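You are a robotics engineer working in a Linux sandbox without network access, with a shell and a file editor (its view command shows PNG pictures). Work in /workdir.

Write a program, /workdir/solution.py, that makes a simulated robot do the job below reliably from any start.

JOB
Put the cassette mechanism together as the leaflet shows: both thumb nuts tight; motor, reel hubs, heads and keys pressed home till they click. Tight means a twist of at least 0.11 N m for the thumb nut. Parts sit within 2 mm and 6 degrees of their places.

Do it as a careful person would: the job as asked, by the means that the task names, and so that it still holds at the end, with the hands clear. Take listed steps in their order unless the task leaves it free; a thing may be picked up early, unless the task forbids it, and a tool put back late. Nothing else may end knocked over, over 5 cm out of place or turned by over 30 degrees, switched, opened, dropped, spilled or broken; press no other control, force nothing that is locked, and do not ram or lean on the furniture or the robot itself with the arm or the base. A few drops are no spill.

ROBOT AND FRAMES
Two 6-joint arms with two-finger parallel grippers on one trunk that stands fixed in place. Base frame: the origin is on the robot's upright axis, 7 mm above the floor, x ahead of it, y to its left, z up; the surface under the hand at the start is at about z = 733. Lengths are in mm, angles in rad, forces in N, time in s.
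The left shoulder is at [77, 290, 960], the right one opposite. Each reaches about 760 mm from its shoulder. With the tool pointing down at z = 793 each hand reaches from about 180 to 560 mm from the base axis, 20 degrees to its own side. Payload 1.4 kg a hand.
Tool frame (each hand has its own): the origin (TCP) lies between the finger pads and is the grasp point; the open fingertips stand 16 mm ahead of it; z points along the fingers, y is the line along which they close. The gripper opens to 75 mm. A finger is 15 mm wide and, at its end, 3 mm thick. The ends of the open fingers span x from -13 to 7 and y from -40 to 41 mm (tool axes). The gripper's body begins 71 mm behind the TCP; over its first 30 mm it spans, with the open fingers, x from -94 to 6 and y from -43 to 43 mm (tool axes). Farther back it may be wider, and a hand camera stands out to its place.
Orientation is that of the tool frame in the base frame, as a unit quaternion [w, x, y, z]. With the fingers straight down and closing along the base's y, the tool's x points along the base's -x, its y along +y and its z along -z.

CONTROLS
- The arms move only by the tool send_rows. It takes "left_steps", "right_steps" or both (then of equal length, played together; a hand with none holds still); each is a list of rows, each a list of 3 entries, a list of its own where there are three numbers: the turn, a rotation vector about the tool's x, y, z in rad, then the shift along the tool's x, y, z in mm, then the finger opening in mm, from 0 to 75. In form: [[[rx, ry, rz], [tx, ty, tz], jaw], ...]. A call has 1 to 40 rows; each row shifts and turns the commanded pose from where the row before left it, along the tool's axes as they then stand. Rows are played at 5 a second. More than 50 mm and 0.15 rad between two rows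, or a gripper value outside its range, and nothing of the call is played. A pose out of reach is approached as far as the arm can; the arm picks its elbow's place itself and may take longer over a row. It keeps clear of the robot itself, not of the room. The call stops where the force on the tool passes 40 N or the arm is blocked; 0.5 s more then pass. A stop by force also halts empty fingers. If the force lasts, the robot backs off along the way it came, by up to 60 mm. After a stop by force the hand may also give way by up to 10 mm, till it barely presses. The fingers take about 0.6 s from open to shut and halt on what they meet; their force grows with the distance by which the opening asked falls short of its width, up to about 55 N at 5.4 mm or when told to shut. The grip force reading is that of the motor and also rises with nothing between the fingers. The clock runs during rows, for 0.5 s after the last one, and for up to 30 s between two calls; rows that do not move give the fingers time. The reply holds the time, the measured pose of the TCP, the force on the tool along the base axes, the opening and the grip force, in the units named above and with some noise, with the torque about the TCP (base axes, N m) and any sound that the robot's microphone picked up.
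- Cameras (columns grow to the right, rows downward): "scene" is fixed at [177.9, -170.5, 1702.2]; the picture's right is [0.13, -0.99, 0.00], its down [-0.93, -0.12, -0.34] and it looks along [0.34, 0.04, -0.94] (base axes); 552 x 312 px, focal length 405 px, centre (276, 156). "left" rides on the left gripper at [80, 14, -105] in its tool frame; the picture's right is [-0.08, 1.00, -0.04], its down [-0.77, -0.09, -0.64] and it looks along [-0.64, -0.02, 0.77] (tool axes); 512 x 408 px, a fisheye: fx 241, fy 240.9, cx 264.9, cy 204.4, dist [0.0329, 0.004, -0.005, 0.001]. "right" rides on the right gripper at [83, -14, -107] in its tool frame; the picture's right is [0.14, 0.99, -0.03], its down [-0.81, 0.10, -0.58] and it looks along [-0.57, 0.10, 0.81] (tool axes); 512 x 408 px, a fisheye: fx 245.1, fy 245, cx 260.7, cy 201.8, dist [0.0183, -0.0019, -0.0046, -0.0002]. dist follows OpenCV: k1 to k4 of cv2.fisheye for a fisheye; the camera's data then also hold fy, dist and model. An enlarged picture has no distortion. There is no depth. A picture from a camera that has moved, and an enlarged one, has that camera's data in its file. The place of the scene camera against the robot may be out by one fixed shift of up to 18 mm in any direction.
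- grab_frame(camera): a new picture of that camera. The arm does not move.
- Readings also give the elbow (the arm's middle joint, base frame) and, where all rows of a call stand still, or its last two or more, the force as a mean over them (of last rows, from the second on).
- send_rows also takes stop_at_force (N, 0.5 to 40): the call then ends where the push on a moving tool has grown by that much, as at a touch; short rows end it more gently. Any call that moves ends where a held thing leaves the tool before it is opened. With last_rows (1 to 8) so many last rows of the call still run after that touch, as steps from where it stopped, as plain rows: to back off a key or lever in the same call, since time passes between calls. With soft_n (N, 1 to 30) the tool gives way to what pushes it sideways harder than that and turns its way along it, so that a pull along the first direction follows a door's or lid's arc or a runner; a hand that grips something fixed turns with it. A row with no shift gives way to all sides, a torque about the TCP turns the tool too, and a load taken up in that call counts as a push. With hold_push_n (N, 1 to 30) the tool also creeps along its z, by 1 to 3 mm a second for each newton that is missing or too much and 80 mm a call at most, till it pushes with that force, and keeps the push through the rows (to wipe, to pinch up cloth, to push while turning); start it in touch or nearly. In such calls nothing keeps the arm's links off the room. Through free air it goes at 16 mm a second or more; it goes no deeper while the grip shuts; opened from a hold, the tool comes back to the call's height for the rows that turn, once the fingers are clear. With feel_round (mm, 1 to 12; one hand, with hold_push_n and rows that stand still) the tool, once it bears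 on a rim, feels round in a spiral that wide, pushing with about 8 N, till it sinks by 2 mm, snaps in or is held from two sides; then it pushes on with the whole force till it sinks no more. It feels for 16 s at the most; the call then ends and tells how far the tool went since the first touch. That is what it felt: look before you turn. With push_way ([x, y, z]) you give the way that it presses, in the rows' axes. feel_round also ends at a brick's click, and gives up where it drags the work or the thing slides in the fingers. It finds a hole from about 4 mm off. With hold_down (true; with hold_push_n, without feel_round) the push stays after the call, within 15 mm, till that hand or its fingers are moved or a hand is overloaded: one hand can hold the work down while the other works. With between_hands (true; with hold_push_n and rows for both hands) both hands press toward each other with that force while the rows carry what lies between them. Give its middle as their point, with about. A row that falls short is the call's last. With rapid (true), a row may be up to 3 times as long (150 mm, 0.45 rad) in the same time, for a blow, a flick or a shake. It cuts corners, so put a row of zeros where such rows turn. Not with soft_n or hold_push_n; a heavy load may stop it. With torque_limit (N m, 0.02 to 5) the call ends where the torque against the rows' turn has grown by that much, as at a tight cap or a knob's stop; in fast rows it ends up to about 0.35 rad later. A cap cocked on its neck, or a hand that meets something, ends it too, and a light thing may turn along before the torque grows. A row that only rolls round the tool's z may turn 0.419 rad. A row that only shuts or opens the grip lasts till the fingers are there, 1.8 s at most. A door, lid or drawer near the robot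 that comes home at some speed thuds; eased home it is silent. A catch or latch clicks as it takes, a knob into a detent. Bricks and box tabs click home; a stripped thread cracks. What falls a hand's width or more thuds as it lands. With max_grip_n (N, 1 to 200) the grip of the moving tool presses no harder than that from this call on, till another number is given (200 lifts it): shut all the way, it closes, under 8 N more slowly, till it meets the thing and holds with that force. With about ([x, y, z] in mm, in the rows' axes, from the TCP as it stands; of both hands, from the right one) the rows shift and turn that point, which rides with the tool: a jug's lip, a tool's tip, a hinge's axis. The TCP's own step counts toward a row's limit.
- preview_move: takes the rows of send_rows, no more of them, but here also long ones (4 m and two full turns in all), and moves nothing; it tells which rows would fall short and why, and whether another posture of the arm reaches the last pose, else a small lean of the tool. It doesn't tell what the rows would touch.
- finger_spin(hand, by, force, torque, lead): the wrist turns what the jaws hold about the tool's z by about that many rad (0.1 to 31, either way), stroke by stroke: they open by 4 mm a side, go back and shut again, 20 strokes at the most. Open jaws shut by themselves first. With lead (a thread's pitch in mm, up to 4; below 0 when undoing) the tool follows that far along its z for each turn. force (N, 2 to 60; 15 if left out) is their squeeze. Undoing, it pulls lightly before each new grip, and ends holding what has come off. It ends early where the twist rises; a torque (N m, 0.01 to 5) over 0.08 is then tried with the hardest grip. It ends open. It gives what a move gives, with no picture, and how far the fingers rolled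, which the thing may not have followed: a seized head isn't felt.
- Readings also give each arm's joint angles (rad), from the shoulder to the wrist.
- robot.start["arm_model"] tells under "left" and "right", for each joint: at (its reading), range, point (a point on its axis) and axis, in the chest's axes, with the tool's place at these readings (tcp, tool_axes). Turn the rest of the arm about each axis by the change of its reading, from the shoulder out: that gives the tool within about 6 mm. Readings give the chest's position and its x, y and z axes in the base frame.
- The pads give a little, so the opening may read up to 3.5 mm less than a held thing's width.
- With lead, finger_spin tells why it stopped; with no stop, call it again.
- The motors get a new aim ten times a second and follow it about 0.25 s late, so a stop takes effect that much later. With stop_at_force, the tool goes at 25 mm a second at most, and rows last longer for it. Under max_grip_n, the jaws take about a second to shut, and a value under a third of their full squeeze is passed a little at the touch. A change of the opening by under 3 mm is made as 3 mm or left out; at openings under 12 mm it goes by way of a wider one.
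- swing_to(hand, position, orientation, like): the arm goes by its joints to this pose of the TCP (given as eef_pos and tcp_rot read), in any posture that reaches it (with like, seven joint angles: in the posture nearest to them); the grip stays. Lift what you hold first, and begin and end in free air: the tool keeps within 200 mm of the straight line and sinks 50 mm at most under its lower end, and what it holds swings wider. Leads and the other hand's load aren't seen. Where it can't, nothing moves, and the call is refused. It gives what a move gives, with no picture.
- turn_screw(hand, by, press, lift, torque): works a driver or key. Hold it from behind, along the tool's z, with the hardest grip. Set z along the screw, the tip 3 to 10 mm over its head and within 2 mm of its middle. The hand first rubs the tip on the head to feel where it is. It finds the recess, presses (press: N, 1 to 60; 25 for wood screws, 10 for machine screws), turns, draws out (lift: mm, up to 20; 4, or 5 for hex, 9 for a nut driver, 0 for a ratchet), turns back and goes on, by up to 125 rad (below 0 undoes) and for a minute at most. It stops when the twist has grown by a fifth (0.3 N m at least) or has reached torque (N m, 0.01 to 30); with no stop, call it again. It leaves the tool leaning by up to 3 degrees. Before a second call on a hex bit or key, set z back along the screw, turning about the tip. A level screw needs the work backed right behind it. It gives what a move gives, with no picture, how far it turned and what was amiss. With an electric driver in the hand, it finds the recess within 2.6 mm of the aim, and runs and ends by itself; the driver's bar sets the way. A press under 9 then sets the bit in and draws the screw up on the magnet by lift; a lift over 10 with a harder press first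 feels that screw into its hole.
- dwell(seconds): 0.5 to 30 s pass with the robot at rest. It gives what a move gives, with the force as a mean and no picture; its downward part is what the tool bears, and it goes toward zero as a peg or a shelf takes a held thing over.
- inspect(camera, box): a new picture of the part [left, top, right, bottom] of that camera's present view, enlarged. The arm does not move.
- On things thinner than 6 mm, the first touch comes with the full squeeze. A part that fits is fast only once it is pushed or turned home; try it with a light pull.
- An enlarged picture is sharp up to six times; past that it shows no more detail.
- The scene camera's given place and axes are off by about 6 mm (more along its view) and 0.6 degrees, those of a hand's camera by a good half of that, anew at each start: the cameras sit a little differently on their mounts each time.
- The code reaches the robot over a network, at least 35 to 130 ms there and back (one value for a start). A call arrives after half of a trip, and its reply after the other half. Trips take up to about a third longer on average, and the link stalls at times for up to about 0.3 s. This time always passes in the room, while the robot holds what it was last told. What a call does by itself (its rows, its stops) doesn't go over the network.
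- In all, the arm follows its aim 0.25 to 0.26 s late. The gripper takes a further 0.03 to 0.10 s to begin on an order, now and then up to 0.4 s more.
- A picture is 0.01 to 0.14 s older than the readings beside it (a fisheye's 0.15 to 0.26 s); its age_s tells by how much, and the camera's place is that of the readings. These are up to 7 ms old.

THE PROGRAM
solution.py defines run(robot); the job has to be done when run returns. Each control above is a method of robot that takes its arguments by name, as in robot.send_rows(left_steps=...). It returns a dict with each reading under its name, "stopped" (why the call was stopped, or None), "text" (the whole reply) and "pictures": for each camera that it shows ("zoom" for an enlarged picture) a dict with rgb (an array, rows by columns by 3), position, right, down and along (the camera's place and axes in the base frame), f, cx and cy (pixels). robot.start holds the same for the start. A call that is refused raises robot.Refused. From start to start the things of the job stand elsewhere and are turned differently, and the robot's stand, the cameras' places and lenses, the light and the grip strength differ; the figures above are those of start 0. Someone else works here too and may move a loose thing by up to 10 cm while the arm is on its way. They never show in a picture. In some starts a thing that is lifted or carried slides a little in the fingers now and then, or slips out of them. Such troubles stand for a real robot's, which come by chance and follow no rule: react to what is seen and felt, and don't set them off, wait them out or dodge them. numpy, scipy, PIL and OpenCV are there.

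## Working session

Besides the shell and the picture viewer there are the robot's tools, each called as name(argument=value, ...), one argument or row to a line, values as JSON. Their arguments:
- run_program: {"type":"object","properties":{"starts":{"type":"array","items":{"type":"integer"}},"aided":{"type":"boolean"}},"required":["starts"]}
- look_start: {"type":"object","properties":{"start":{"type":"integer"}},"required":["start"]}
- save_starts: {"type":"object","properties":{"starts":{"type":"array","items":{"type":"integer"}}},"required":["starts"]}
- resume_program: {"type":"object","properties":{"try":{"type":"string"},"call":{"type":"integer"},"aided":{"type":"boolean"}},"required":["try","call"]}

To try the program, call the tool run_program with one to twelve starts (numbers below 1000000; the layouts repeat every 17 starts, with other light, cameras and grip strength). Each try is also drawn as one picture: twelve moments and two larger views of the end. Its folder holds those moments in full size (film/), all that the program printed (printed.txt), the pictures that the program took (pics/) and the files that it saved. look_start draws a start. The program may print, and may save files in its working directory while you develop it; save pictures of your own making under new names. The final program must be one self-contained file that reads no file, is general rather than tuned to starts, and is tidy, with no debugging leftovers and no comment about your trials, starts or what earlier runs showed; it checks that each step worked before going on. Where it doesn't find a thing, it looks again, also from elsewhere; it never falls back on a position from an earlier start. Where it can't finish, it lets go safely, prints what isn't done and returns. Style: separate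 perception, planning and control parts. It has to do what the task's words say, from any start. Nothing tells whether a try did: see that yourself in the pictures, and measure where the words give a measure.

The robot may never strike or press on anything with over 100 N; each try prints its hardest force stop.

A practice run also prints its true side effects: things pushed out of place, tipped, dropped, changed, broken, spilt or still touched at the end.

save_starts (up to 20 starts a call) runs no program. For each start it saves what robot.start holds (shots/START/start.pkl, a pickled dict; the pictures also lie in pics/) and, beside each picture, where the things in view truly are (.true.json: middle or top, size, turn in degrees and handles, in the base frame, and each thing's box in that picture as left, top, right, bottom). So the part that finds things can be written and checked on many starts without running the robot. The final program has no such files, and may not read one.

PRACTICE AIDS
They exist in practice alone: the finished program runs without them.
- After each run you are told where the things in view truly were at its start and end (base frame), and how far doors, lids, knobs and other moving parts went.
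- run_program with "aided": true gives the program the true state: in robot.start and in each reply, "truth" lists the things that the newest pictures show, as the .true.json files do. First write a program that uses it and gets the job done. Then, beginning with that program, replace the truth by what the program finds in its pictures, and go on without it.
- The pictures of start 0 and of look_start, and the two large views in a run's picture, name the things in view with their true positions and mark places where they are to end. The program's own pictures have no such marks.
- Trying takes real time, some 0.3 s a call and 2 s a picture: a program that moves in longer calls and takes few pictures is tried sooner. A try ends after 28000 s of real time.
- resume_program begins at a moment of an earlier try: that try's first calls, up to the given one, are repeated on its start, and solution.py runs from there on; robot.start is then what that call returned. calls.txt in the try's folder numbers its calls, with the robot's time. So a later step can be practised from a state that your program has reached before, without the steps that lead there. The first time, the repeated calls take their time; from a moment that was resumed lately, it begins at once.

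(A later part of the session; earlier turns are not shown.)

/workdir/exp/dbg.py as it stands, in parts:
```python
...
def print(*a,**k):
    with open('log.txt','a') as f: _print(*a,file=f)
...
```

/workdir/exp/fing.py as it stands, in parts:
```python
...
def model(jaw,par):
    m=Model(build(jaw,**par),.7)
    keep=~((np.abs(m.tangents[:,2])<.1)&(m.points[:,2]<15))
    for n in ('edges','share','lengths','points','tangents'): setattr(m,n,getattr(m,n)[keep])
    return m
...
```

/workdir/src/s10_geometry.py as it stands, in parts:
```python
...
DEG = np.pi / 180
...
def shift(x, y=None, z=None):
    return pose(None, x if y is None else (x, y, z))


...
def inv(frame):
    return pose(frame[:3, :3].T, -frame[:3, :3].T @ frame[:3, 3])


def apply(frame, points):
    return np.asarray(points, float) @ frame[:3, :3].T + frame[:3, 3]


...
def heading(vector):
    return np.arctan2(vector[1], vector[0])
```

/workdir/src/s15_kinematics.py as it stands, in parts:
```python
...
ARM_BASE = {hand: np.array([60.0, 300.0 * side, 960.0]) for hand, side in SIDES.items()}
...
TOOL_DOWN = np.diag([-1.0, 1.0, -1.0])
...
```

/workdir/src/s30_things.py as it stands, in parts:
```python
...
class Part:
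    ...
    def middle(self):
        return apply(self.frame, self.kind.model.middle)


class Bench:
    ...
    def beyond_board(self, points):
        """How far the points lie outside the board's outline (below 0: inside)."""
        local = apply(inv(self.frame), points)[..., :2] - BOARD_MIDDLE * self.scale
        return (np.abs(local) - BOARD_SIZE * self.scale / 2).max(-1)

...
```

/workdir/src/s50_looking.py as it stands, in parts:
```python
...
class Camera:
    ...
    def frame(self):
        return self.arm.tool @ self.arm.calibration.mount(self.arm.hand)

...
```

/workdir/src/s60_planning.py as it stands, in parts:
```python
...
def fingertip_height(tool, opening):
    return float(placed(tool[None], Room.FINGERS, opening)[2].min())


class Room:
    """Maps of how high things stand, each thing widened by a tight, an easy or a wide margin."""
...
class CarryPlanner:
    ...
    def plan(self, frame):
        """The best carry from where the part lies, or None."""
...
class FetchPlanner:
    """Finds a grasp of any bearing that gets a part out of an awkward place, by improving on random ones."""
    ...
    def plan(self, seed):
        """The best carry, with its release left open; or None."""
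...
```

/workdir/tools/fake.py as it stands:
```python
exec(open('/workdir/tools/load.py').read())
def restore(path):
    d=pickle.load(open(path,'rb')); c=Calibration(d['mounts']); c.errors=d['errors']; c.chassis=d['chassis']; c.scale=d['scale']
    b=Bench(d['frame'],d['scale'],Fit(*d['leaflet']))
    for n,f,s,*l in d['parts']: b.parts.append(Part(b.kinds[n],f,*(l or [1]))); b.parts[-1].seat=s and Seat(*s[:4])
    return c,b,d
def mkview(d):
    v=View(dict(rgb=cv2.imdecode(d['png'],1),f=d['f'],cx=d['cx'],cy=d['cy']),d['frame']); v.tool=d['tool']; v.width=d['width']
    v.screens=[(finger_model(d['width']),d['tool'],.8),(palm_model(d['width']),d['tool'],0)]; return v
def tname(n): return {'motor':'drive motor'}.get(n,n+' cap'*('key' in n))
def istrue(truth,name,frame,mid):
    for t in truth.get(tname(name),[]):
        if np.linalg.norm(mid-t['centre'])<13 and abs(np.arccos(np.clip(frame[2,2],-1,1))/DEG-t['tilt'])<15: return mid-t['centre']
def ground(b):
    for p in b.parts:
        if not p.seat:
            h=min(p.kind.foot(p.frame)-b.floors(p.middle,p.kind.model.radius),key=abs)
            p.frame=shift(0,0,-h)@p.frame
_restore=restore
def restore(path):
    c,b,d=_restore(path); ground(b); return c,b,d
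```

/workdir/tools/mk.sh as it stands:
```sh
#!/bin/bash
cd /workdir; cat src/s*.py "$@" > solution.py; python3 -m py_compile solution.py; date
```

```bash
cd /workdir && tools/mk.sh && wc solution.py && cat src/s55*.py src/s45*.py
```

```text
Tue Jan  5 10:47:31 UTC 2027
  2579  16106 134344 solution.py
# =====================================================================================
# PERCEPTION: finding the parts
# =====================================================================================


def fit_part(views, kind, frame, prior, anchor=None, off=1.2):
    """Fit a part from a frame that is about off mm wrong: first its plain shape, then its teeth."""
    anchor = frame if anchor is None else anchor
    reach = max(4, off * max(view.pixels_per_mm(frame[:3, 3]) for view in views))
    frame = fit(views, kind.plain, frame, prior, np.geomspace(reach, 3.5, 4), anchor, 350).frame
    if kind.plain is not kind.model:
        phases = [turn(2 * np.pi * k / 4 / kind.repeats * EZ) for k in range(4)]
        frame = max((fit(views, kind.model, frame @ phase, prior, (reach / 2 + 1, 3), anchor @ phase, 350)
                     for phase in phases), key=lambda result: result.support).frame
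    if kind.large:  # the plate's upper and lower edges are easily mistaken for each other
        frame = max((fit(views, kind.model, views[0].farther(frame, depth), prior, (4, 3, 2), anchor, 350)
                     for depth in (-3, -1.5, 0, 1.5, 3)), key=lambda result: result.support).frame
    if kind.round:
        anchor = anchor @ turn(step_between(anchor, frame)[2] * EZ)
    return fit(views, kind.model, frame, prior, (3, 2, 2), anchor)


def untwisted(kind, result, frame):
    """The fit of a round part, turned about its axis to head like an earlier frame."""
    if kind.round:
        result = result._replace(frame=pose(rot(swing(frame[:3, 2], result.frame[:3, 2])) @ frame[:3, :3], result.frame[:3, 3]))
    return result


def refind_lying(view, kind, frame):
    """Fit a part that should lie about as it was seen before."""
    edges = EdgeMap(view, apply(frame, kind.model.middle), max(0.6, kind.model.radius / 50))
    prior = stiffness((0.04, 0.04, 0.2), (6, 6, 3), frame)
    guesses = [shift(0, 0, rise) @ frame for rise in (-8, -4, 0, 4)]
    return untwisted(kind, max((fit_part([view], kind, guess, prior, frame) for _, guess in edges.best(kind.plain, guesses, 22, 2)),
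                               key=lambda result: result.support), frame)


def refind_held(view, kind, frame, tool):
    """Fit a part in the fingers, between whose pads it may have slid or turned."""
    prior = stiffness((0.05, 0.1, 0.05), (2, 0.7, 2), inv(tool) @ frame)
    results = [fit_part([view], kind, frame, prior)]
    if results[0].support < 0.7:
        edges = EdgeMap(view, apply(frame, kind.model.middle), max(0.6, kind.model.radius / 50), level=False)
        guesses = [view.farther(turn(degrees * DEG * tool[:3, 1], apply(tool, (0, 0, 12))) @ frame, depth)
                   for degrees in range(-24, 25, 6) for depth in (-5, 0, 5)]
        results += [fit_part([view], kind, guess, prior, frame) for _, guess in edges.best(kind.plain, guesses, 16, 3)]
    return untwisted(kind, max(results, key=lambda result: result.support), frame)


def aside(kind, off):
    """How far the holes or pegs of a part, whose frame is so far off its place, are beside what they go with."""
    span = 55 if kind.large else 0 if kind.round else 4
    ends = np.array([span * EX, -span * EX])
    return np.linalg.norm((apply(off, ends) - ends)[:, :2], axis=1).max()


def standing(view, kind, frame, place, leeway):
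    """How far a part seen in a frame stands proud of its place; None if it is aside by over the leeway, or askew."""
    off, sight = inv(place) @ frame, apply(inv(place), view.eye)
    if aside(kind, off) > leeway or angle_between(off[:3, 2], EZ) > 10 * DEG:
        return None
    return off[2, 3] - sight[2] * (off[:2, 3] @ sight[:2]) / (sight[:2] @ sight[:2] + 0.1 * sight[2] ** 2)


# What the parts' colours may look like: least and most of log(red / green), log(blue / green), log(brightness).
COLOURS = {"white": ((-0.2, -0.4, 4.5), (0.25, 0.2, 6)), "steel": ((-0.25, -0.5, 3.8), (0.25, 0.2, 6)),
           "black": ((-0.3, -0.6, 2), (0.3, 0.2, 4.6)), "yellow": ((-0.05, -4, 3.8), (0.5, -0.5, 6)),
           "brass": ((-0.1, -4, 3.3), (0.55, -0.3, 6)), "blue": ((-3, 0.1, 3), (0, 1.5, 6)),
           "red": ((0.45, -2, 3), (4, 0.4, 6)), "green": ((-3, -1.5, 3), (-0.25, 0, 6)),
           "maroon": ((0.22, -1.5, 3), (1.3, 0.1, 5.1)), "can": ((-0.2, -3, 3.8), (1.3, 0.1, 6)),
           "orange": ((0.25, -4, 3.8), (1.4, -0.3, 6))}
LEEWAY = {"motor": 0.15, "reel hub": 0.1}  # for what mirrors, or has faint edges


def hues(pixels):
    red, green, blue = np.log(pixels + 10.0).T
    return np.stack([red - green, blue - green, (red + green + blue) / 3], -1)


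def colour_misfit(view, kind, frame):
    """How far the colour seen where the part would be lies outside what it may be."""
    pixels = view.rgb[view.covered([(kind.plain, frame)]) > view.covered(view.screens[:1])][::3]
    if len(pixels) < 8:
        return 1.0
    if kind.colour == "steel":  # its darker faces mirror the board
        pixels = pixels[pixels[:, 0] >= np.median(pixels[:, 0])]
    seen = hues(np.median(pixels, 0))
    return np.linalg.norm(seen - np.clip(seen, *COLOURS[kind.colour]))


def colour_near(view, kind, spot):
    """Whether the kind's colour, or that of the large plate's label, shows at all around a spot."""
    around = np.stack(np.meshgrid(*[np.arange(-16, 17.0)] * 2), -1) * view.pixels_per_mm(spot) + view.project(spot)
    seen = hues(cv2.remap(view.rgb, around.astype(np.float32), None, cv2.INTER_LINEAR).reshape(-1, 3))
    return (np.abs(seen - np.clip(seen, *COLOURS["orange" if kind.large else kind.colour])).max(1) < 0.05).sum() > 15


def fixture_mask(view, bench, width):
    """The edges of the board, the chassis and the parts on it in a view."""
    things = bench.things()[:2] + [(part.kind.plain, part.frame) for part in bench.parts if part.seat]
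    return grown(view.dotted(np.vstack([outline(view, model, frame)[1] for model, frame in things])), width)


def unexplained_spots(view, bench):
    """Points where the picture shows something compact that isn't known for sure yet, the plainest first."""
    across, down, noise = view.slopes(0.9)
    xx, xy, yy = (across * across).sum(2), (across * down).sum(2), (down * down).sum(2)
    known = [(part.kind.plain, part.frame) for part in bench.parts if part.sure and not (part.seat and part.kind.broad)]
    known += [(Model(leaflet_solids()[:1], 99).scaled(bench.leaflet.scale), bench.leaflet.frame),
              (Model(bench.board.solids[2:], 99).scaled(bench.scale), bench.frame), *view.screens]
    ignored = view.covered(known) | fixture_mask(view, bench, 0) | (view.rgb.max(2) < 8)
    weight = (1 - grown(ignored, 4)) / (xx + yy + 60 * noise ** 2)
    xx, xy, yy = (cv2.GaussianBlur(term * weight, (0, 0), 8) for term in (xx, xy, yy))
    roundness = (xx + yy) / 2 - np.hypot((xx - yy) / 2, xy)
    peaks = np.argwhere((roundness > 0.05) & (roundness == cv2.dilate(roundness, np.ones((21, 21), np.uint8))))
    peaks = peaks[np.argsort(-roundness[tuple(peaks.T)])]
    return view.on_level(peaks[:, ::-1], bench.board_top + 3)


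def guesses_at(bench, kind, eye, spot, manner):
    """Frames in which a part may lie on the line of sight to a spot: the "usual" ways, the "other" ways
    that it can rest or lean on an edge, or "any" way."""
    usual = len(kind.stands) if "head" in kind.name else 1
    floors = bench.floors(spot, kind.model.radius + 8)
    slope = unit([bench.beyond_board(spot + axis) - bench.beyond_board(spot) for axis in np.eye(3)])
    lies = [(down, floor, 0) for down in (kind.rests[:usual] if manner == "usual" else kind.rests[usual:]) for floor in floors]
    if manner == "other" and len(floors) > 1:
        lies += [(down, floors[0], degrees) for down in kind.rests[:usual]
                 for degrees in np.array([13, 26, 39]) * min(1, 22 / kind.model.radius)]
    if manner == "any":
        angles = np.linspace(0, np.pi, 13) if kind.round else np.arccos(np.linspace(1, 0.85 if kind.large else -1, 70))
        lies = [(rot(2.4 * k * EZ) @ rot(angle * EX) @ -EZ, floors[-1] + 16 * bench.on_chassis(spot), 0)
                for k, angle in enumerate(angles)]
    frames = []
    for down, floor, degrees in lies:
        lean, rest = turn(degrees * DEG * np.cross(EZ, slope)), kind.resting(down, 0, np.zeros(3))
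        for yaw in [0] if kind.round and abs(down[2]) > 0.99 else np.arange(0, 360, 5 if kind.large else 15):
            frame = lean @ turn(yaw * DEG * EZ) @ rest
            middle = apply(frame, kind.model.middle)
            height = floor + middle[2] - kind.foot(frame)
            frames.append(shift(eye + (spot - eye) * (height - eye[2]) / (spot[2] - eye[2]) - middle) @ frame)
    return frames


def likeness(view, fixtures, kind, frame):
    """How well a part there accounts for a view (0..1): it is in sight, it has the right colour, its
    edges are in the picture, and the picture has no others there. Edges on the fixtures' mask count less."""
    chosen, pixels, normals, lengths = outline(view, kind.model, frame)
    grain = view.pixels_per_mm(frame[:3, 3])
    region = grown(view.covered([(kind.plain, frame)]), 2 + 3 * grain) > grown(view.covered(view.screens[:1]), 3)
    if len(chosen) < 20 or not region.any():
        return 0.0
    in_sight = len(chosen) / len(kind.model.visible_edges(apply(inv(frame), view.eye)))
    offsets, belief = nearest_edges(view, pixels, normals, 2)
    lengths *= 1 - 0.7 * fixtures[tuple(pixels.round().astype(int).T[::-1])]
    found = lengths * belief * np.exp(-0.5 * (offsets / 1.2) ** 2) / lengths.sum()
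    support = min(found.sum(), 4 * np.linalg.eigvalsh((normals.T * found) @ normals)[0])

    across, down = (slope[region] for slope in view.slopes(0.9)[:2])
    power = (across ** 2 + down ** 2).sum(1)
    strong = power > 0.04 * np.percentile(power, 98)
    distance, nearest = cKDTree(pixels).query(np.argwhere(region)[strong, ::-1], 3)
    square = ((across[strong, None] * normals[nearest, :1] + down[strong, None] * normals[nearest, 1:]) ** 2).sum(2)
    matched = np.clip((3.2 + 0.15 * grain - distance) / 1.5, 0, 1) * np.clip((square / power[strong, None] - 0.5) / 0.3, 0, 1)
    accounted = np.average(matched.max(1), weights=(power * (1 - 0.85 * fixtures[region]))[strong])
    return support * accounted * min(1, in_sight / 0.8) - colour_misfit(view, kind, frame) + LEEWAY.get(kind.name, 0)


def recognise(view, bench, spot, kinds, lost=None):
    """The part of one of these kinds that the view most likely shows at a spot, or None.
    lost: a kind of which one may have tumbled there."""
    view = view.among(bench.things(sure=True), spot, 45)
    fixtures = fixture_mask(view, bench, 2 + 2 * view.pixels_per_mm(spot))
    kinds = [kind for kind in kinds if colour_near(view, kind, spot)]
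    maps, best = {}, Part(None, None, 0.42)
    for manner, tilt, rise in (("usual", 0.03, 2), ("other", 0.15, 2), ("any", 0.3, 8)):
        guesses = []
        for kind in kinds if manner != "any" else [lost] * (lost in kinds):
            cell = 2.2 if kind.large else 1.0
            edges = maps[cell] = maps.get(cell) or EdgeMap(view, spot, cell)
            span = int((min(0.9 * kind.model.radius, 24) + 5) / cell)
            guesses += [(score - colour_misfit(view, kind, frame), kind, frame)
                        for score, frame in edges.best(kind.plain, guesses_at(bench, kind, view.eye, spot, manner), span, 2 + rise)]
        for _, kind, frame in sorted(guesses, key=lambda guess: -guess[0])[:5 + rise]:
            frame = fit_part([view], kind, frame, stiffness((tilt, tilt, 0.2), (6, 6, rise), frame), off=2.5 * cell).frame
            part = Part(kind, frame, likeness(view, fixtures, kind, frame) - 0.08 * (frame[2, 2] < -0.7) - 0.04 * (manner == "any"))
            best = max(best, part, key=lambda part: part.likeness)
        if best.likeness > 0.7:
            break
    if best.kind:
        best.frame = view.farther(best.frame, bench.floating(best.kind, best.frame, view.eye))
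    return best if best.kind else None


# =====================================================================================
# PERCEPTION: where the hands truly are
# =====================================================================================

# What the motors tell of an arm: its joints, and the side (-1..1) of its play that each lies on.
Posture = namedtuple("Posture", "joints play")
Sighting = namedtuple("Sighting", "hand posture seen")  # seen: the chassis, at unit scale, from the camera


def gravity_torques(hand, joints):
    """Rough torques (N m) of the arm's own weight on its joints."""
    frames = link_frames(hand, joints)
    pivots = [ARM_BASE[hand]] + [frame[..., :3, 3] for frame in frames[:5]]
    middles = [(a + b) / 2 for a, b in zip(pivots, pivots[1:])] + [(frames[5] @ (-40, 0, -105, 1))[..., :3]]
    weights = 0.00981 * np.array([0, 1.5, 1.0, 0.45, 0.4, 0.7])
    torques = []
    for k, axis in enumerate(JOINT_AXES):
        lever = sum(w * (middle - pivots[k]) for w, middle in zip(weights[k:], middles[k:]))
        torques.append(lever[..., 0] * frames[k][..., 1, axis] - lever[..., 1] * frames[k][..., 0, axis])
    return np.stack(torques, -1)


def base_alignment():
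    """The step of an arm's base that best makes up for joint offsets and sag over the workspace."""
    by_base, by_joints = [], []
    for place in itertools.product((210, 370), (-130, 130), (-160, -40)):
        tool = pose(TOOL_DOWN, ARM_BASE["left"] + place)
        joints = backward("left", tool)
        moves = jacobian("left", joints, tool[:3, 3])[3:]
        by_base.append(np.c_[np.cross(np.eye(3), place).T, np.eye(3)])
        by_joints.append(np.c_[moves, moves * gravity_torques("left", joints)])
    return -np.linalg.pinv(np.vstack(by_base)) @ np.vstack(by_joints)


class Calibration:
    """The arms' errors, the cameras' seats, and the chassis' place and scale, from sightings of it."""

    # Rows: joint offsets, sag for each N m, play (degrees); steps of the camera and the base (degrees, mm).
    UNITS = np.array([[DEG] * 6] * 3 + [[DEG] * 3 + [1] * 3] * 2)
    USUAL = UNITS * [[0] * 6, [0, 0.06, 0.04, 0.5, 1.1, 0], [-0.12, -0.03, 0, -0.01, -0.03, -0.05], [0] * 6, [0] * 6]
    SPREAD = UNITS * [[1, 0.7, 0.7, 2.5, 2.5, 3.5], [1e-3, 0.05, 0.08, 0.4, 0.4, 0.1],
                      [0.04, 0.02, 0.02, 0.02, 0.02, 0.02], [0.25] * 3 + [4] * 3, [0.4] * 3 + [2.5] * 3]

    def __init__(self, mounts):
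        self.given_mounts = mounts
        self.errors = {hand: self.USUAL.copy() for hand in SIDES}
        self.alignment = base_alignment()
        self.chassis, self.scale = np.eye(4), 0.96
        self.sightings = []
        self.finger_fits = []  # (hand, the tool from the camera, root of the information)

    def mount(self, hand):
        """The camera's frame in the tool's."""
        return nudge(self.given_mounts[hand], self.errors[hand][3])

    def _base(self, hand):
        step = self.alignment @ self.errors[hand][:2].ravel() + self.errors[hand][4]
        return shift(step[3:]) @ turn(step[:3], ARM_BASE[hand])

    def _true_joints(self, hand, posture):
        offsets, sag, play = self.errors[hand][:3]
        return posture.joints + offsets + sag * gravity_torques(hand, posture.joints) + play * posture.play

    def tool(self, hand, posture):
        return self._base(hand) @ forward(hand, self._true_joints(hand, posture))

    def motor_joints(self, hand, tools, play=0.0):
        """What the motors read when the tool truly is at these frames."""
        wanted = joints = backward(hand, inv(self._base(hand)) @ tools)
        for _ in range(2):
            joints = joints + wanted - self._true_joints(hand, Posture(joints, play))
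        return joints

    def add(self, hand, posture, seen):
        self.sightings.append(Sighting(hand, posture, pose(seen[:3, :3], seen[:3, 3] / self.scale)))

    def solve(self):
        stacks = {}
        for hand in SIDES:
            own = [s for s in self.sightings if s.hand == hand]
            if own:
                stacks[hand] = (Posture(*np.swapaxes([s.posture for s in own], 0, 1)), np.array([s.seen for s in own]))

        def misfit(x):
            self.chassis, self.scale = pose(rot(x[3] * DEG * EZ), x[:3]), x[4] / 100
            self.errors = dict(zip(SIDES, self.USUAL + self.SPREAD * x[5:].reshape(2, 5, 6)))
            terms = [x[5:], [(self.scale - 0.96) / 0.05], 1e-3 * (x - start)[:4]]
            for hand, (postures, seen) in stacks.items():
                seen = seen.copy()
                seen[:, :3, 3] *= self.scale
                off = shift(-CHASSIS_MIDDLE) @ inv(self.chassis) @ self.tool(hand, postures) @ self.mount(hand)
                off = off @ seen @ shift(CHASSIS_MIDDLE)
                doubt = 0.3 + np.linalg.norm(seen[:, :3, 3], axis=1, keepdims=True) / 1000
                scaled = np.c_[rotvec(off) / 0.007 / doubt, off[:, :3, 3] / doubt].ravel()
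                terms.append(scaled / (1 + (scaled / 3) ** 2) ** 0.3)
            for hand, seen, root in self.finger_fits:
                terms.append(root @ step_between(seen, inv(self.mount(hand))))
            return np.concatenate(terms)

        start = np.r_[self.chassis[:3, 3], heading(self.chassis[:3, 0]) / DEG, self.scale * 100,
                      np.ravel([(self.errors[hand] - self.USUAL) / self.SPREAD for hand in SIDES])]
        misfit(least_squares(misfit, start, method="lm", ftol=1e-4, x_scale=1.0).x)
```

run_program(
  starts=[87,94],
)

```text
start 87: the program ran to its end; ended at 2224 s after 1072 calls; force stops 0; side effects: none; picture: runs/038_start87/film.png
truly, at the start (base frame, mm): flywheel middle [333.0, -33.0, 753.0], turned 58.0 degrees; idler gear middle [478.0, 299.0, 753.0], turned -18.0 degrees; cam gear middle [426.0, 377.0, 753.0], turned -168.0 degrees; reel gear middle [308.0, 342.0, 753.0], turned 23.0 degrees; reel gear middle [465.0, 176.0, 753.0], turned -111.0 degrees; deck plate middle [319.0, 239.0, 761.0], turned 100.0 degrees; pinch roller middle [273.0, 7.0, 743.0], turned -54.0 degrees; drive motor middle [304.0, 75.0, 760.0], turned 91.0 degrees; reel hub middle [350.0, -276.0, 754.0], turned 4.0 degrees; thumb nut middle [295.0, -146.0, 744.0], turned -103.0 degrees; reel hub middle [601.0, -247.0, 754.0], turned -19.0 degrees; play head middle [331.0, -337.0, 744.0], turned -87.0 degrees; erase head middle [419.0, -149.0, 751.0], turned 80.0 degrees; record key cap middle [591.0, -58.0, 749.0], turned -21.0 degrees; wind key cap middle [307.0, -217.0, 748.0], turned -76.0 degrees; play key cap middle [298.0, 151.0, 753.0], turned -35.0 degrees
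truly, at the end (base frame, mm): flywheel middle [454.0, -14.0, 761.0], turned -137.0 degrees; idler gear middle [469.0, 18.0, 760.0], turned 20.0 degrees; cam gear middle [443.0, 99.0, 760.0], turned 153.0 degrees; reel gear middle [475.0, 44.0, 760.0], turned 59.0 degrees; reel gear middle [470.0, 84.0, 760.0], turned 165.0 degrees; deck plate middle [468.0, 66.0, 772.0], turned -82.0 degrees; pinch roller middle [428.0, 29.0, 767.0], turned -48.0 degrees; drive motor middle [503.0, -19.0, 768.0], turned 69.0 degrees; thumb nut middle [494.0, 20.0, 775.0], turned 55.0 degrees; reel hub middle [470.0, 84.0, 776.0], turned -112.0 degrees; thumb nut middle [473.0, 117.0, 775.0], turned -5.0 degrees; reel hub middle [475.0, 44.0, 776.0], turned 8.0 degrees; play head middle [424.0, 57.0, 765.0], turned -84.0 degrees; erase head middle [420.0, 85.0, 764.0], turned -82.0 degrees; record key cap middle [387.0, 95.0, 763.0], turned 98.0 degrees; wind key cap middle [390.0, 69.0, 763.0], turned -83.0 degrees
reel gear: fitted
reel gear: fitted
idler gear: fitted
cam gear: fitted
motor: fitted
flywheel: the left arm was stopped: stopped in row 6 (left hand): the held thing left the tool; the commanded pose is now the measured one; trying again
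flywheel: fitted
deck plate: fitted
thumb nut: the chassis can't be made out; trying again
thumb nut: the fingers didn't get round the thumb nut; trying again
thumb nut: the chassis can't be made out; trying again
thumb nut: fitted
thumb nut: fitted
reel hub: fitted
reel hub: fitted
erase head: fitted
play head: fitted
pinch roller: the left arm was stopped: out of reach; trying again
pinch roller: fitted
stop key: fitted
play key: fitted
wind key: fitted
record key: fitted

start 94: the program ran to its end; ended at 1644 s after 882 calls; force stops 0; side effects: none; picture: runs/038_start94/film.png
truly, at the start (base frame, mm): flywheel middle [365.0, 261.0, 748.0], turned 91.0 degrees; idler gear middle [308.0, -5.0, 748.0], turned -72.0 degrees; cam gear middle [461.0, 278.0, 748.0], turned 144.0 degrees; reel gear middle [174.0, 424.0, 740.0], turned -119.0 degrees; reel gear middle [322.0, 338.0, 748.0], turned -39.0 degrees; deck plate middle [260.0, 298.0, 756.0], turned -83.0 degrees; pinch roller middle [569.0, -256.0, 739.0], turned -100.0 degrees; drive motor middle [184.0, 320.0, 747.0], turned -66.0 degrees; thumb nut middle [305.0, 28.0, 748.0], turned -112.0 degrees; reel hub middle [297.0, -192.0, 749.0], turned 139.0 degrees; thumb nut middle [424.0, 265.0, 748.0], turned -4.0 degrees; reel hub middle [326.0, -228.0, 749.0], turned -107.0 degrees; play head middle [288.0, -84.0, 748.0], turned -65.0 degrees; erase head middle [348.0, -282.0, 738.0], turned 146.0 degrees; record key cap middle [235.0, -67.0, 745.0], turned 19.0 degrees; play key cap middle [276.0, 172.0, 749.0], turned 87.0 degrees
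truly, at the end (base frame, mm): flywheel middle [399.0, 35.0, 756.0], turned 128.0 degrees; idler gear middle [415.0, 67.0, 756.0], turned -58.0 degrees; cam gear middle [389.0, 149.0, 756.0], turned 149.0 degrees; reel gear middle [417.0, 133.0, 756.0], turned -141.0 degrees; deck plate middle [414.0, 116.0, 768.0], turned -83.0 degrees; pinch roller middle [374.0, 79.0, 762.0], turned -21.0 degrees; drive motor middle [448.0, 29.0, 763.0], turned 152.0 degrees; thumb nut middle [440.0, 68.0, 770.0], turned -2.0 degrees; reel hub middle [421.0, 93.0, 772.0], turned -37.0 degrees; thumb nut middle [420.0, 166.0, 770.0], turned 147.0 degrees; reel hub middle [417.0, 133.0, 772.0], turned -145.0 degrees; play head middle [370.0, 107.0, 760.0], turned -84.0 degrees; erase head middle [367.0, 135.0, 760.0], turned -83.0 degrees; record key cap middle [333.0, 147.0, 759.0], turned 97.0 degrees; play key cap middle [337.0, 120.0, 759.0], turned -83.0 degrees; wind key cap middle [340.0, 94.0, 759.0], turned -83.0 degrees
reel gear: fitted
reel gear: fitted
idler gear: fitted
cam gear: fitted
motor: the left arm was stopped: out of reach; trying again
motor: the left arm was stopped: out of reach; trying again
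motor: fitted
flywheel: fitted
deck plate: fitted
thumb nut: fitted
thumb nut: fitted
reel hub: fitted
reel hub: fitted
erase head: fitted
play head: fitted
pinch roller: fitted
stop key: fitted
wind key: fitted
play key: fitted
record key: fitted
```

View /workdir/runs/038_start87/film.png

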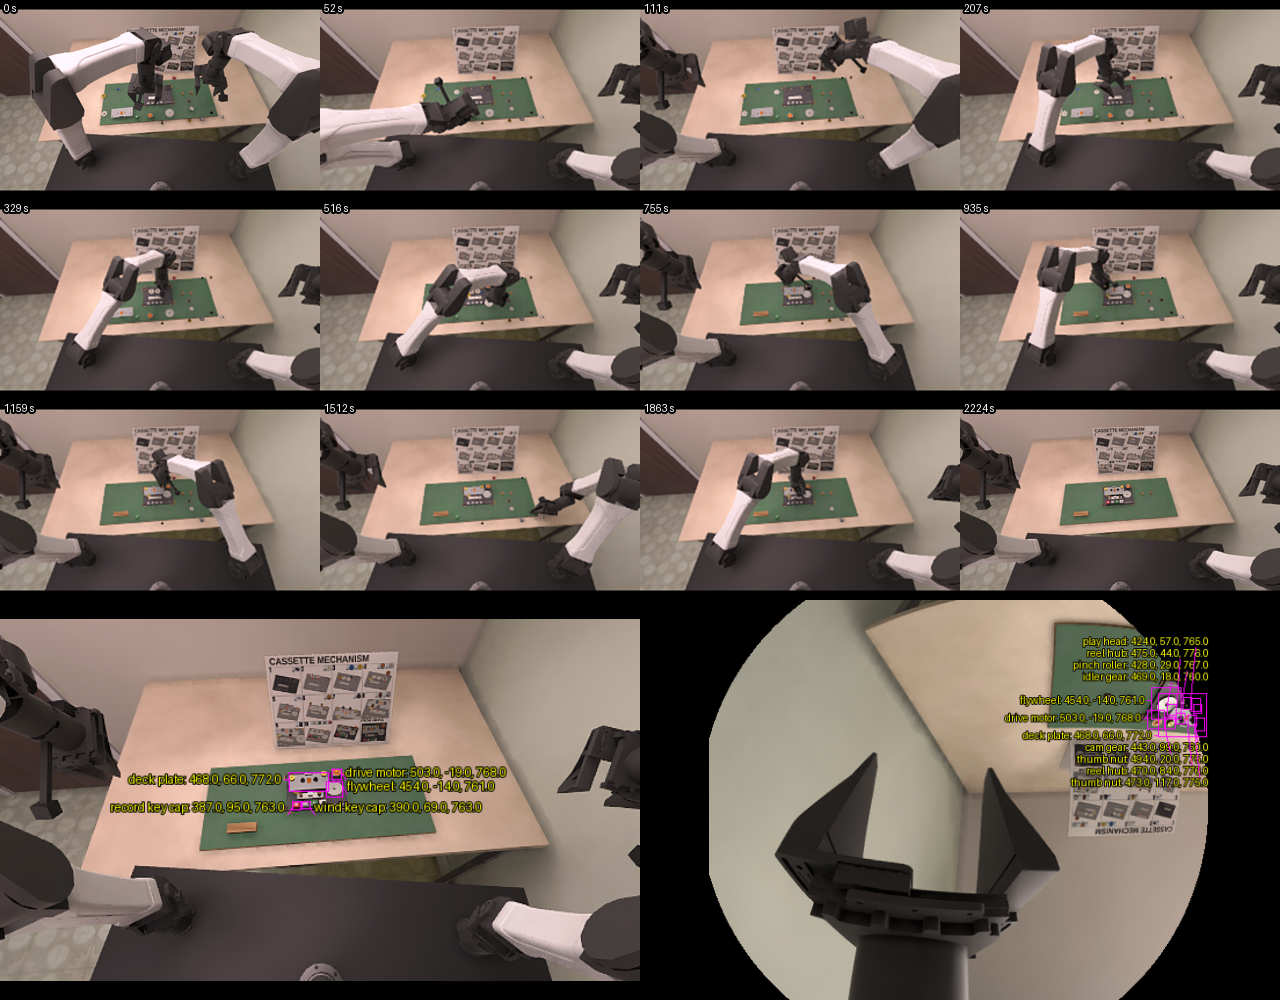

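```bash
cd /workdir && cp solution.py fallback_038.py && ls runs/038_start87 && head -c 1500 runs/038_start87/calls.txt && grep -n -i -E "snap|pop|thud|click" runs/038_start87/calls.txt | cut -c1-200 | head -20; cat tools/ends.py; sed -n '/^#867 /,/^#894 /p' runs/037_start84/log.txt | cut -c1-200
```

```text
calls.txt
film
film.png
pics
printed.txt
solution.py
1 2.2 s send_rows
2 4.0 s send_rows
3 4.2 s grab_frame
4 4.3 s grab_frame
5 6.3 s send_rows
6 8.1 s send_rows
7 12.3 s send_rows
8 12.4 s inspect
9 12.6 s inspect
10 17.7 s send_rows
11 17.8 s inspect
12 18.1 s inspect
13 23.4 s send_rows
14 23.5 s inspect
15 29.2 s send_rows
16 29.4 s inspect
17 37.4 s send_rows
18 37.5 s inspect
19 43.3 s send_rows
20 43.4 s inspect
21 46.2 s send_rows
22 46.3 s inspect
23 52.2 s send_rows
24 52.4 s inspect
25 56.2 s send_rows
26 56.3 s inspect
27 61.1 s send_rows
28 61.2 s inspect
29 66.6 s send_rows
30 71.6 s send_rows
31 71.7 s inspect
32 71.9 s inspect
33 79.9 s send_rows
34 80.0 s inspect
35 80.3 s inspect
36 84.4 s send_rows
37 84.5 s inspect
38 89.4 s send_rows
39 89.6 s inspect
40 92.9 s send_rows
41 93.0 s inspect
42 97.2 s send_rows
43 97.3 s inspect
44 99.9 s send_rows
45 100.0 s inspect
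46 103.3 s send_rows
47 103.5 s inspect
48 106.0 s send_rows
49 106.1 s inspect
50 110.7 s send_rows
51 110.8 s inspect
52 114.9 s send_rows
53 115.1 s inspect
54 118.8 s send_rows
55 118.9 s inspect
56 125.0 s send_rows
57 125.1 s inspect
58 126.6 s inspect
59 130.1 s inspect
60 131.1 s inspect
61 133.2 s inspect
62 133.9 s inspect
63 136.5 s inspect
64 139.5 s send_rows
65 139.6 s inspect
66 141.0 s inspect
67 141.8 s inspect
68 142.4 s inspect
69 147.2 s send_rows
70 147.3 s inspect
71 147.6 s inspect
72 153.2 s inspect
73 154.8 s inspect
74 162.4 s send_rows
75 162.7 s inspect
76 164.3 s inspect
77 166.4 s inspect
78 169.8 s inspect
79 172.0 import sys,glob,re,numpy as np
for f in sorted(glob.glob(f'/workdir/runs/{sys.argv[1]}_*/log.txt')):
    out=[]
    for blk in re.split(r'(?m)^#\d+ t=\d+ cpu=\d+ ===== ',open(f).read())[1:]:
        name=blk.split('\n')[0].split(); ch=re.findall(r'CHECK proud (\S+) fast (\w)|FARCHECK (\S+)',blk)
        mz=re.findall(r'turn True (\S+) .*Mz (\S+)',blk)
        out.append(name[1][:4]+':'+','.join((a[:4]+b) if a else 'far'+c[:4] for a,b,c in ch)+''.join(f' {a}°{m}' for a,m in mz))
    print(f.split('/')[-2][4:],' '.join(out))
#867 t=1717 cpu=211    seat 0.7 ch [-0.1 -0.6 -0.4] OFF [0.48 0.04 0.74] [ 0.8  0.3 -0.2]
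#867 t=1717 cpu=211    CHECK proud 0.61 fast True truth [[513.0, 21.0, 758.0]]
play head: fitted
#867 t=1717 cpu=211 ===== 13 pinch roller
#867 t=1717 cpu=211 PLAN pinch roller [694.    43.29 728.9 ] None
#867 t=1717 cpu=214 FETCH ('left', np.float32(13.4), np.float64(5.0), array([-34.,   1., -47.]))
#870 t=1726 cpu=214    lying 0.86 [-6.7  5.1  1. ] [-0. -0.  0.]
#870 t=1726 cpu=214 PLAN pinch roller [701.19  44.38 728.9 ] ('left', np.float64(13.7), np.float64(18.2), 'cost', np.float64(9.8), 'tilt', 45, None)
#870 t=1726 cpu=217 FETCH ('left', np.float32(13.8), np.float64(0.8), array([-33.,  -0., -47.]))
#873 t=1734 cpu=217    lying 0.89 [-0.2 -2.1 -3.2] [ 0.  0. -0.]
#874 t=1737 cpu=217    desc [ 3.  -1.8  6.3] Fz 1.9
#875 t=1740 cpu=217    desc [ 2.7 -1.5  5.6] Fz 4.7
#876 t=1744 cpu=217    desc [ 2.7 -1.   5.4] Fz 1.3
pinch roller: the fingers didn't get round the pinch roller; trying again
#879 t=1749 cpu=218   spot [698.  44. 737.] pinch roller 0.87 up [0. 0. 1.] (array([-0.1 ,  0.68, -1.73]), 0)
#879 t=1749 cpu=218 PLAN pinch roller [692.9   43.69 728.87] None
#879 t=1749 cpu=221 FETCH ('left', np.float32(8.3), np.float64(8.3), array([ 70., -33.,  -6.]))
#882 t=1759 cpu=221    lying 0.84 [-2.3 -5.9  0.2] [ 0. -0.  0.]
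#882 t=1759 cpu=222 PLAN pinch roller [698.37  44.21 728.87] ('left', np.float64(13.7), np.float64(18.2), 'cost', np.float64(9.5), 'tilt', 45, None)
#882 t=1759 cpu=225 FETCH ('left', np.float32(13.8), np.float64(1.4), array([-58.,   3., -52.]))
#885 t=1770 cpu=225    lying 0.93 [-5.7  2.8 -2.2] [ 0. -0. -0.]
#886 t=1773 cpu=225    desc [ 6.2 -1.8  9.1] Fz 2.2
#887 t=1776 cpu=225    desc [ 7.4 -2.3 10.4] Fz -0.8
#888 t=1779 cpu=225    desc [ 6.  -2.1  9.7] Fz 0.3
pinch roller: the fingers didn't get round the pinch roller; trying again
#891 t=1785 cpu=225   spot [701.  44. 740.] pinch roller 0.88 up [0. 0. 1.] (array([-0.88,  0.58, -1.75]), 0)
#891 t=1785 cpu=226 PLAN pinch roller [692.13  43.6  728.85] None
#891 t=1785 cpu=228 FETCH ('left', np.float32(6.5), np.float64(8.4), array([ 59., -36.,  -4.]))
#894 t=1793 cpu=228    lying 0.83 [-2.6 -3.8  1.1] [ 0. -0.  0.]
```

```bash
cd /workdir && cat tools/load.py | head -40; cat > /tmp/a.py <<'E'
exec(open('/workdir/tools/fake.py').read())
np.set_printoptions(precision=2,suppress=True,linewidth=170)
c,b,d=restore('runs/037_start84/st/0867_plan.pkl')
p=[p for p in b.parts if p.kind.name=='pinch roller'][0]
print(p.frame[:3,3],b.beyond_board(p.middle),b.scale,b.board_top,b.table_top,heading(b.frame[:3,0])/DEG, d['truth']['pinch roller'])
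for q in b.parts:
    if not q.seat: print(q.kind.name,q.middle,b.beyond_board(q.middle),q.frame[2,:3])
print(ARM_BASE)
room=Room(b,c)
h=room.heights; im=np.clip((h-b.table_top)*12,0,255).astype(np.uint8)
r,cc=(p.middle[:2]-room.CORNER).astype(int)
cv2.imwrite('/tmp/m.png',cv2.resize(im[r-150:r+100,cc-300:cc+150][::-1,::-1],None,fx=2.5,fy=2.5,interpolation=0))
f0=p.frame
for dx in (-2,-1,0,1):
    p.frame=shift(dx,0,0)@f0
    for seed in (0,1):
        r=FetchPlanner(Room(b,c),p).plan(seed)
        print(dx,seed,r and (r.hand,r.width,r.cost,Rotation.from_matrix((p.frame@r.grasp)[:3,:3]@TOOL_DOWN).as_euler('ZXY',True).round(),apply(inv(r.grasp),p.kind.model.middle),fingertip_height(p.frame@r.grasp,r.opening)-b.table_top))
E
python3 /tmp/a.py
```

```text
import glob, os, sys, pickle, time
os.environ.setdefault('OPENBLAS_NUM_THREADS','1')
for _f in sorted(glob.glob('/workdir/src/s*.py')):
    exec(compile(open(_f).read(),_f,'exec'))
np.set_printoptions(precision=2,suppress=True,linewidth=170)
def camframe(p):
    R=np.c_[p['right'],p['down'],p['along']]; u,_,vt=np.linalg.svd(R)
    return pose(u@vt,p['position'])
def draw(view,items,sc=1.0,crop=None,text=''):
    im=cv2.resize(view.rgb[...,::-1].copy(),None,fx=sc,fy=sc,interpolation=cv2.INTER_CUBIC)
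    for k,(m,T) in enumerate(items):
        c,px,n,l=outline(view,m,T)
        for p in (px+.5)*sc-.5:
            x,y=int(round(p[0])),int(round(p[1]))
            if 0<=x<im.shape[1] and 0<=y<im.shape[0]: im[y,x]=[(255,0,255),(255,255,0),(0,0,255)][k%3]
    if crop is not None:
        c,h=crop; im=cv2.getRectSubPix(im,(h,h),tuple(map(float,np.round(np.array(c)*sc)+.5*(h%2==0))))
    cv2.putText(im,text,(3,12),0,0.42,(0,255,255),1)
    return im
def mont(ims,cols,out='/tmp/m.png'):
    h=max(i.shape[0] for i in ims); w=max(i.shape[1] for i in ims)
    M=np.zeros(((len(ims)+cols-1)//cols*h,cols*w,3),np.uint8)
    for k,i in enumerate(ims): M[k//cols*h:k//cols*h+i.shape[0],k%cols*w:k%cols*w+i.shape[1]]=i
    cv2.imwrite(out,M)
def bundle(build,par,views,frames,fixed=(),spacing=1.0,reaches=(6,4,3,2,2),sig=1.0,scale=1.0,prior=None):
    """refine shape parameters with a free pose per view"""
    names=[k for k in par if k not in fixed]; par=dict(par); frames=list(frames)
    sc=np.broadcast_to(scale,len(views))
    corners=lambda p: np.vstack([np.vstack([s.low,s.high]) for s in build(**p)])
    for reach in reaches:
        m0=Model(build(**par),spacing); V0=corners(par)
        dV=np.stack([(corners({**par,k:par[k]+1e-3})-V0)/1e-3 for k in names],-1)
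        n=len(names); blocks=[]
        for v,T,s in zip(views,frames,sc):
            m=m0.scaled(s)
            ch=outline(v,m,T)[0]
            rows,off,bel,size=edge_equations(v,m,T,reach,None)
            dP=(dV[m.edges[ch,0]]*(1-m.share[ch,None,None])+dV[m.edges[ch,1]]*m.share[ch,None,None])*s
            blocks.append((np.einsum('ij,ijk->ik',rows[:,3:6],dP),rows[:,:6],off,bel*size))
        x=np.zeros(n+6*len(views))
[694.    43.29 728.92] 13.814801529938904 0.9818127907240014 737.7123212895495 728.8760061730336 -51.450779811914636 [{'name': 'pinch roller', 'centre': [693.0, 43.0, 736.0], 'size': [14.0, 13.0, 11.0], 'yaw': 35.0, 'tilt': 0, 'foot_top_z': [731.0, 741.0]}]
pinch roller [693.97  43.28 734.32] 13.814801529938904 [0. 0. 1.]
record key [ 724.96 -203.25  744.63] -63.319171471955485 [-0.  0.  1.]
stop key [ 531.56 -211.82  744.65] -23.34573498936436 [ 0. -0.  1.]
wind key [ 495.1  -158.67  744.67] -27.955725167021797 [-0.  0.  1.]
play key [745.35 -79.46 744.67] -22.494953231045884 [-0.01 -0.    1.  ]
{'left': array([ 60., 300., 960.]), 'right': array([  60., -300.,  960.])}
-2 0 ('left', np.float32(6.616271), np.float64(8.42075554862387), array([ 58., -36.,  -4.]), array([ 3.67, -1.42, 20.34]), np.float64(1.929902030091398))
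-2 1 None
-1 0 ('left', np.float32(6.620096), np.float64(8.388995273073283), array([ 60., -36.,  -3.]), array([ 3.4 , -1.41, 20.34]), np.float64(1.962738944153898))
-1 1 ('left', np.float32(12.063061), np.float64(6.995928301982696), array([-29., -12., -47.]), array([ 7.94, -0.17, 17.37]), np.float64(4.322174979310148))
0 0 ('left', np.float32(13.705725), np.float64(2.3488392444380026), array([-28.,  -2., -47.]), array([10.25,  0.15, 11.72]), np.float64(4.482697440247648))
0 1 ('left', np.float32(13.551154), np.float64(1.943979727591531), array([-30.,  -0., -47.]), array([10.  ,  0.09, 12.41]), np.float64(5.065888358216398))
1 0 ('left', np.float32(13.719153), np.float64(1.4321835714711877), array([-28.,   0., -47.]), array([ 8.75,  0.  , 14.12]), np.float64(5.382904959778898))
1 1 ('left', np.float32(13.753907), np.float64(1.4828189707689676), array([-31.,  -0., -46.]), array([ 8.49,  0.03, 13.99]), np.float64(5.063935233216398))
```

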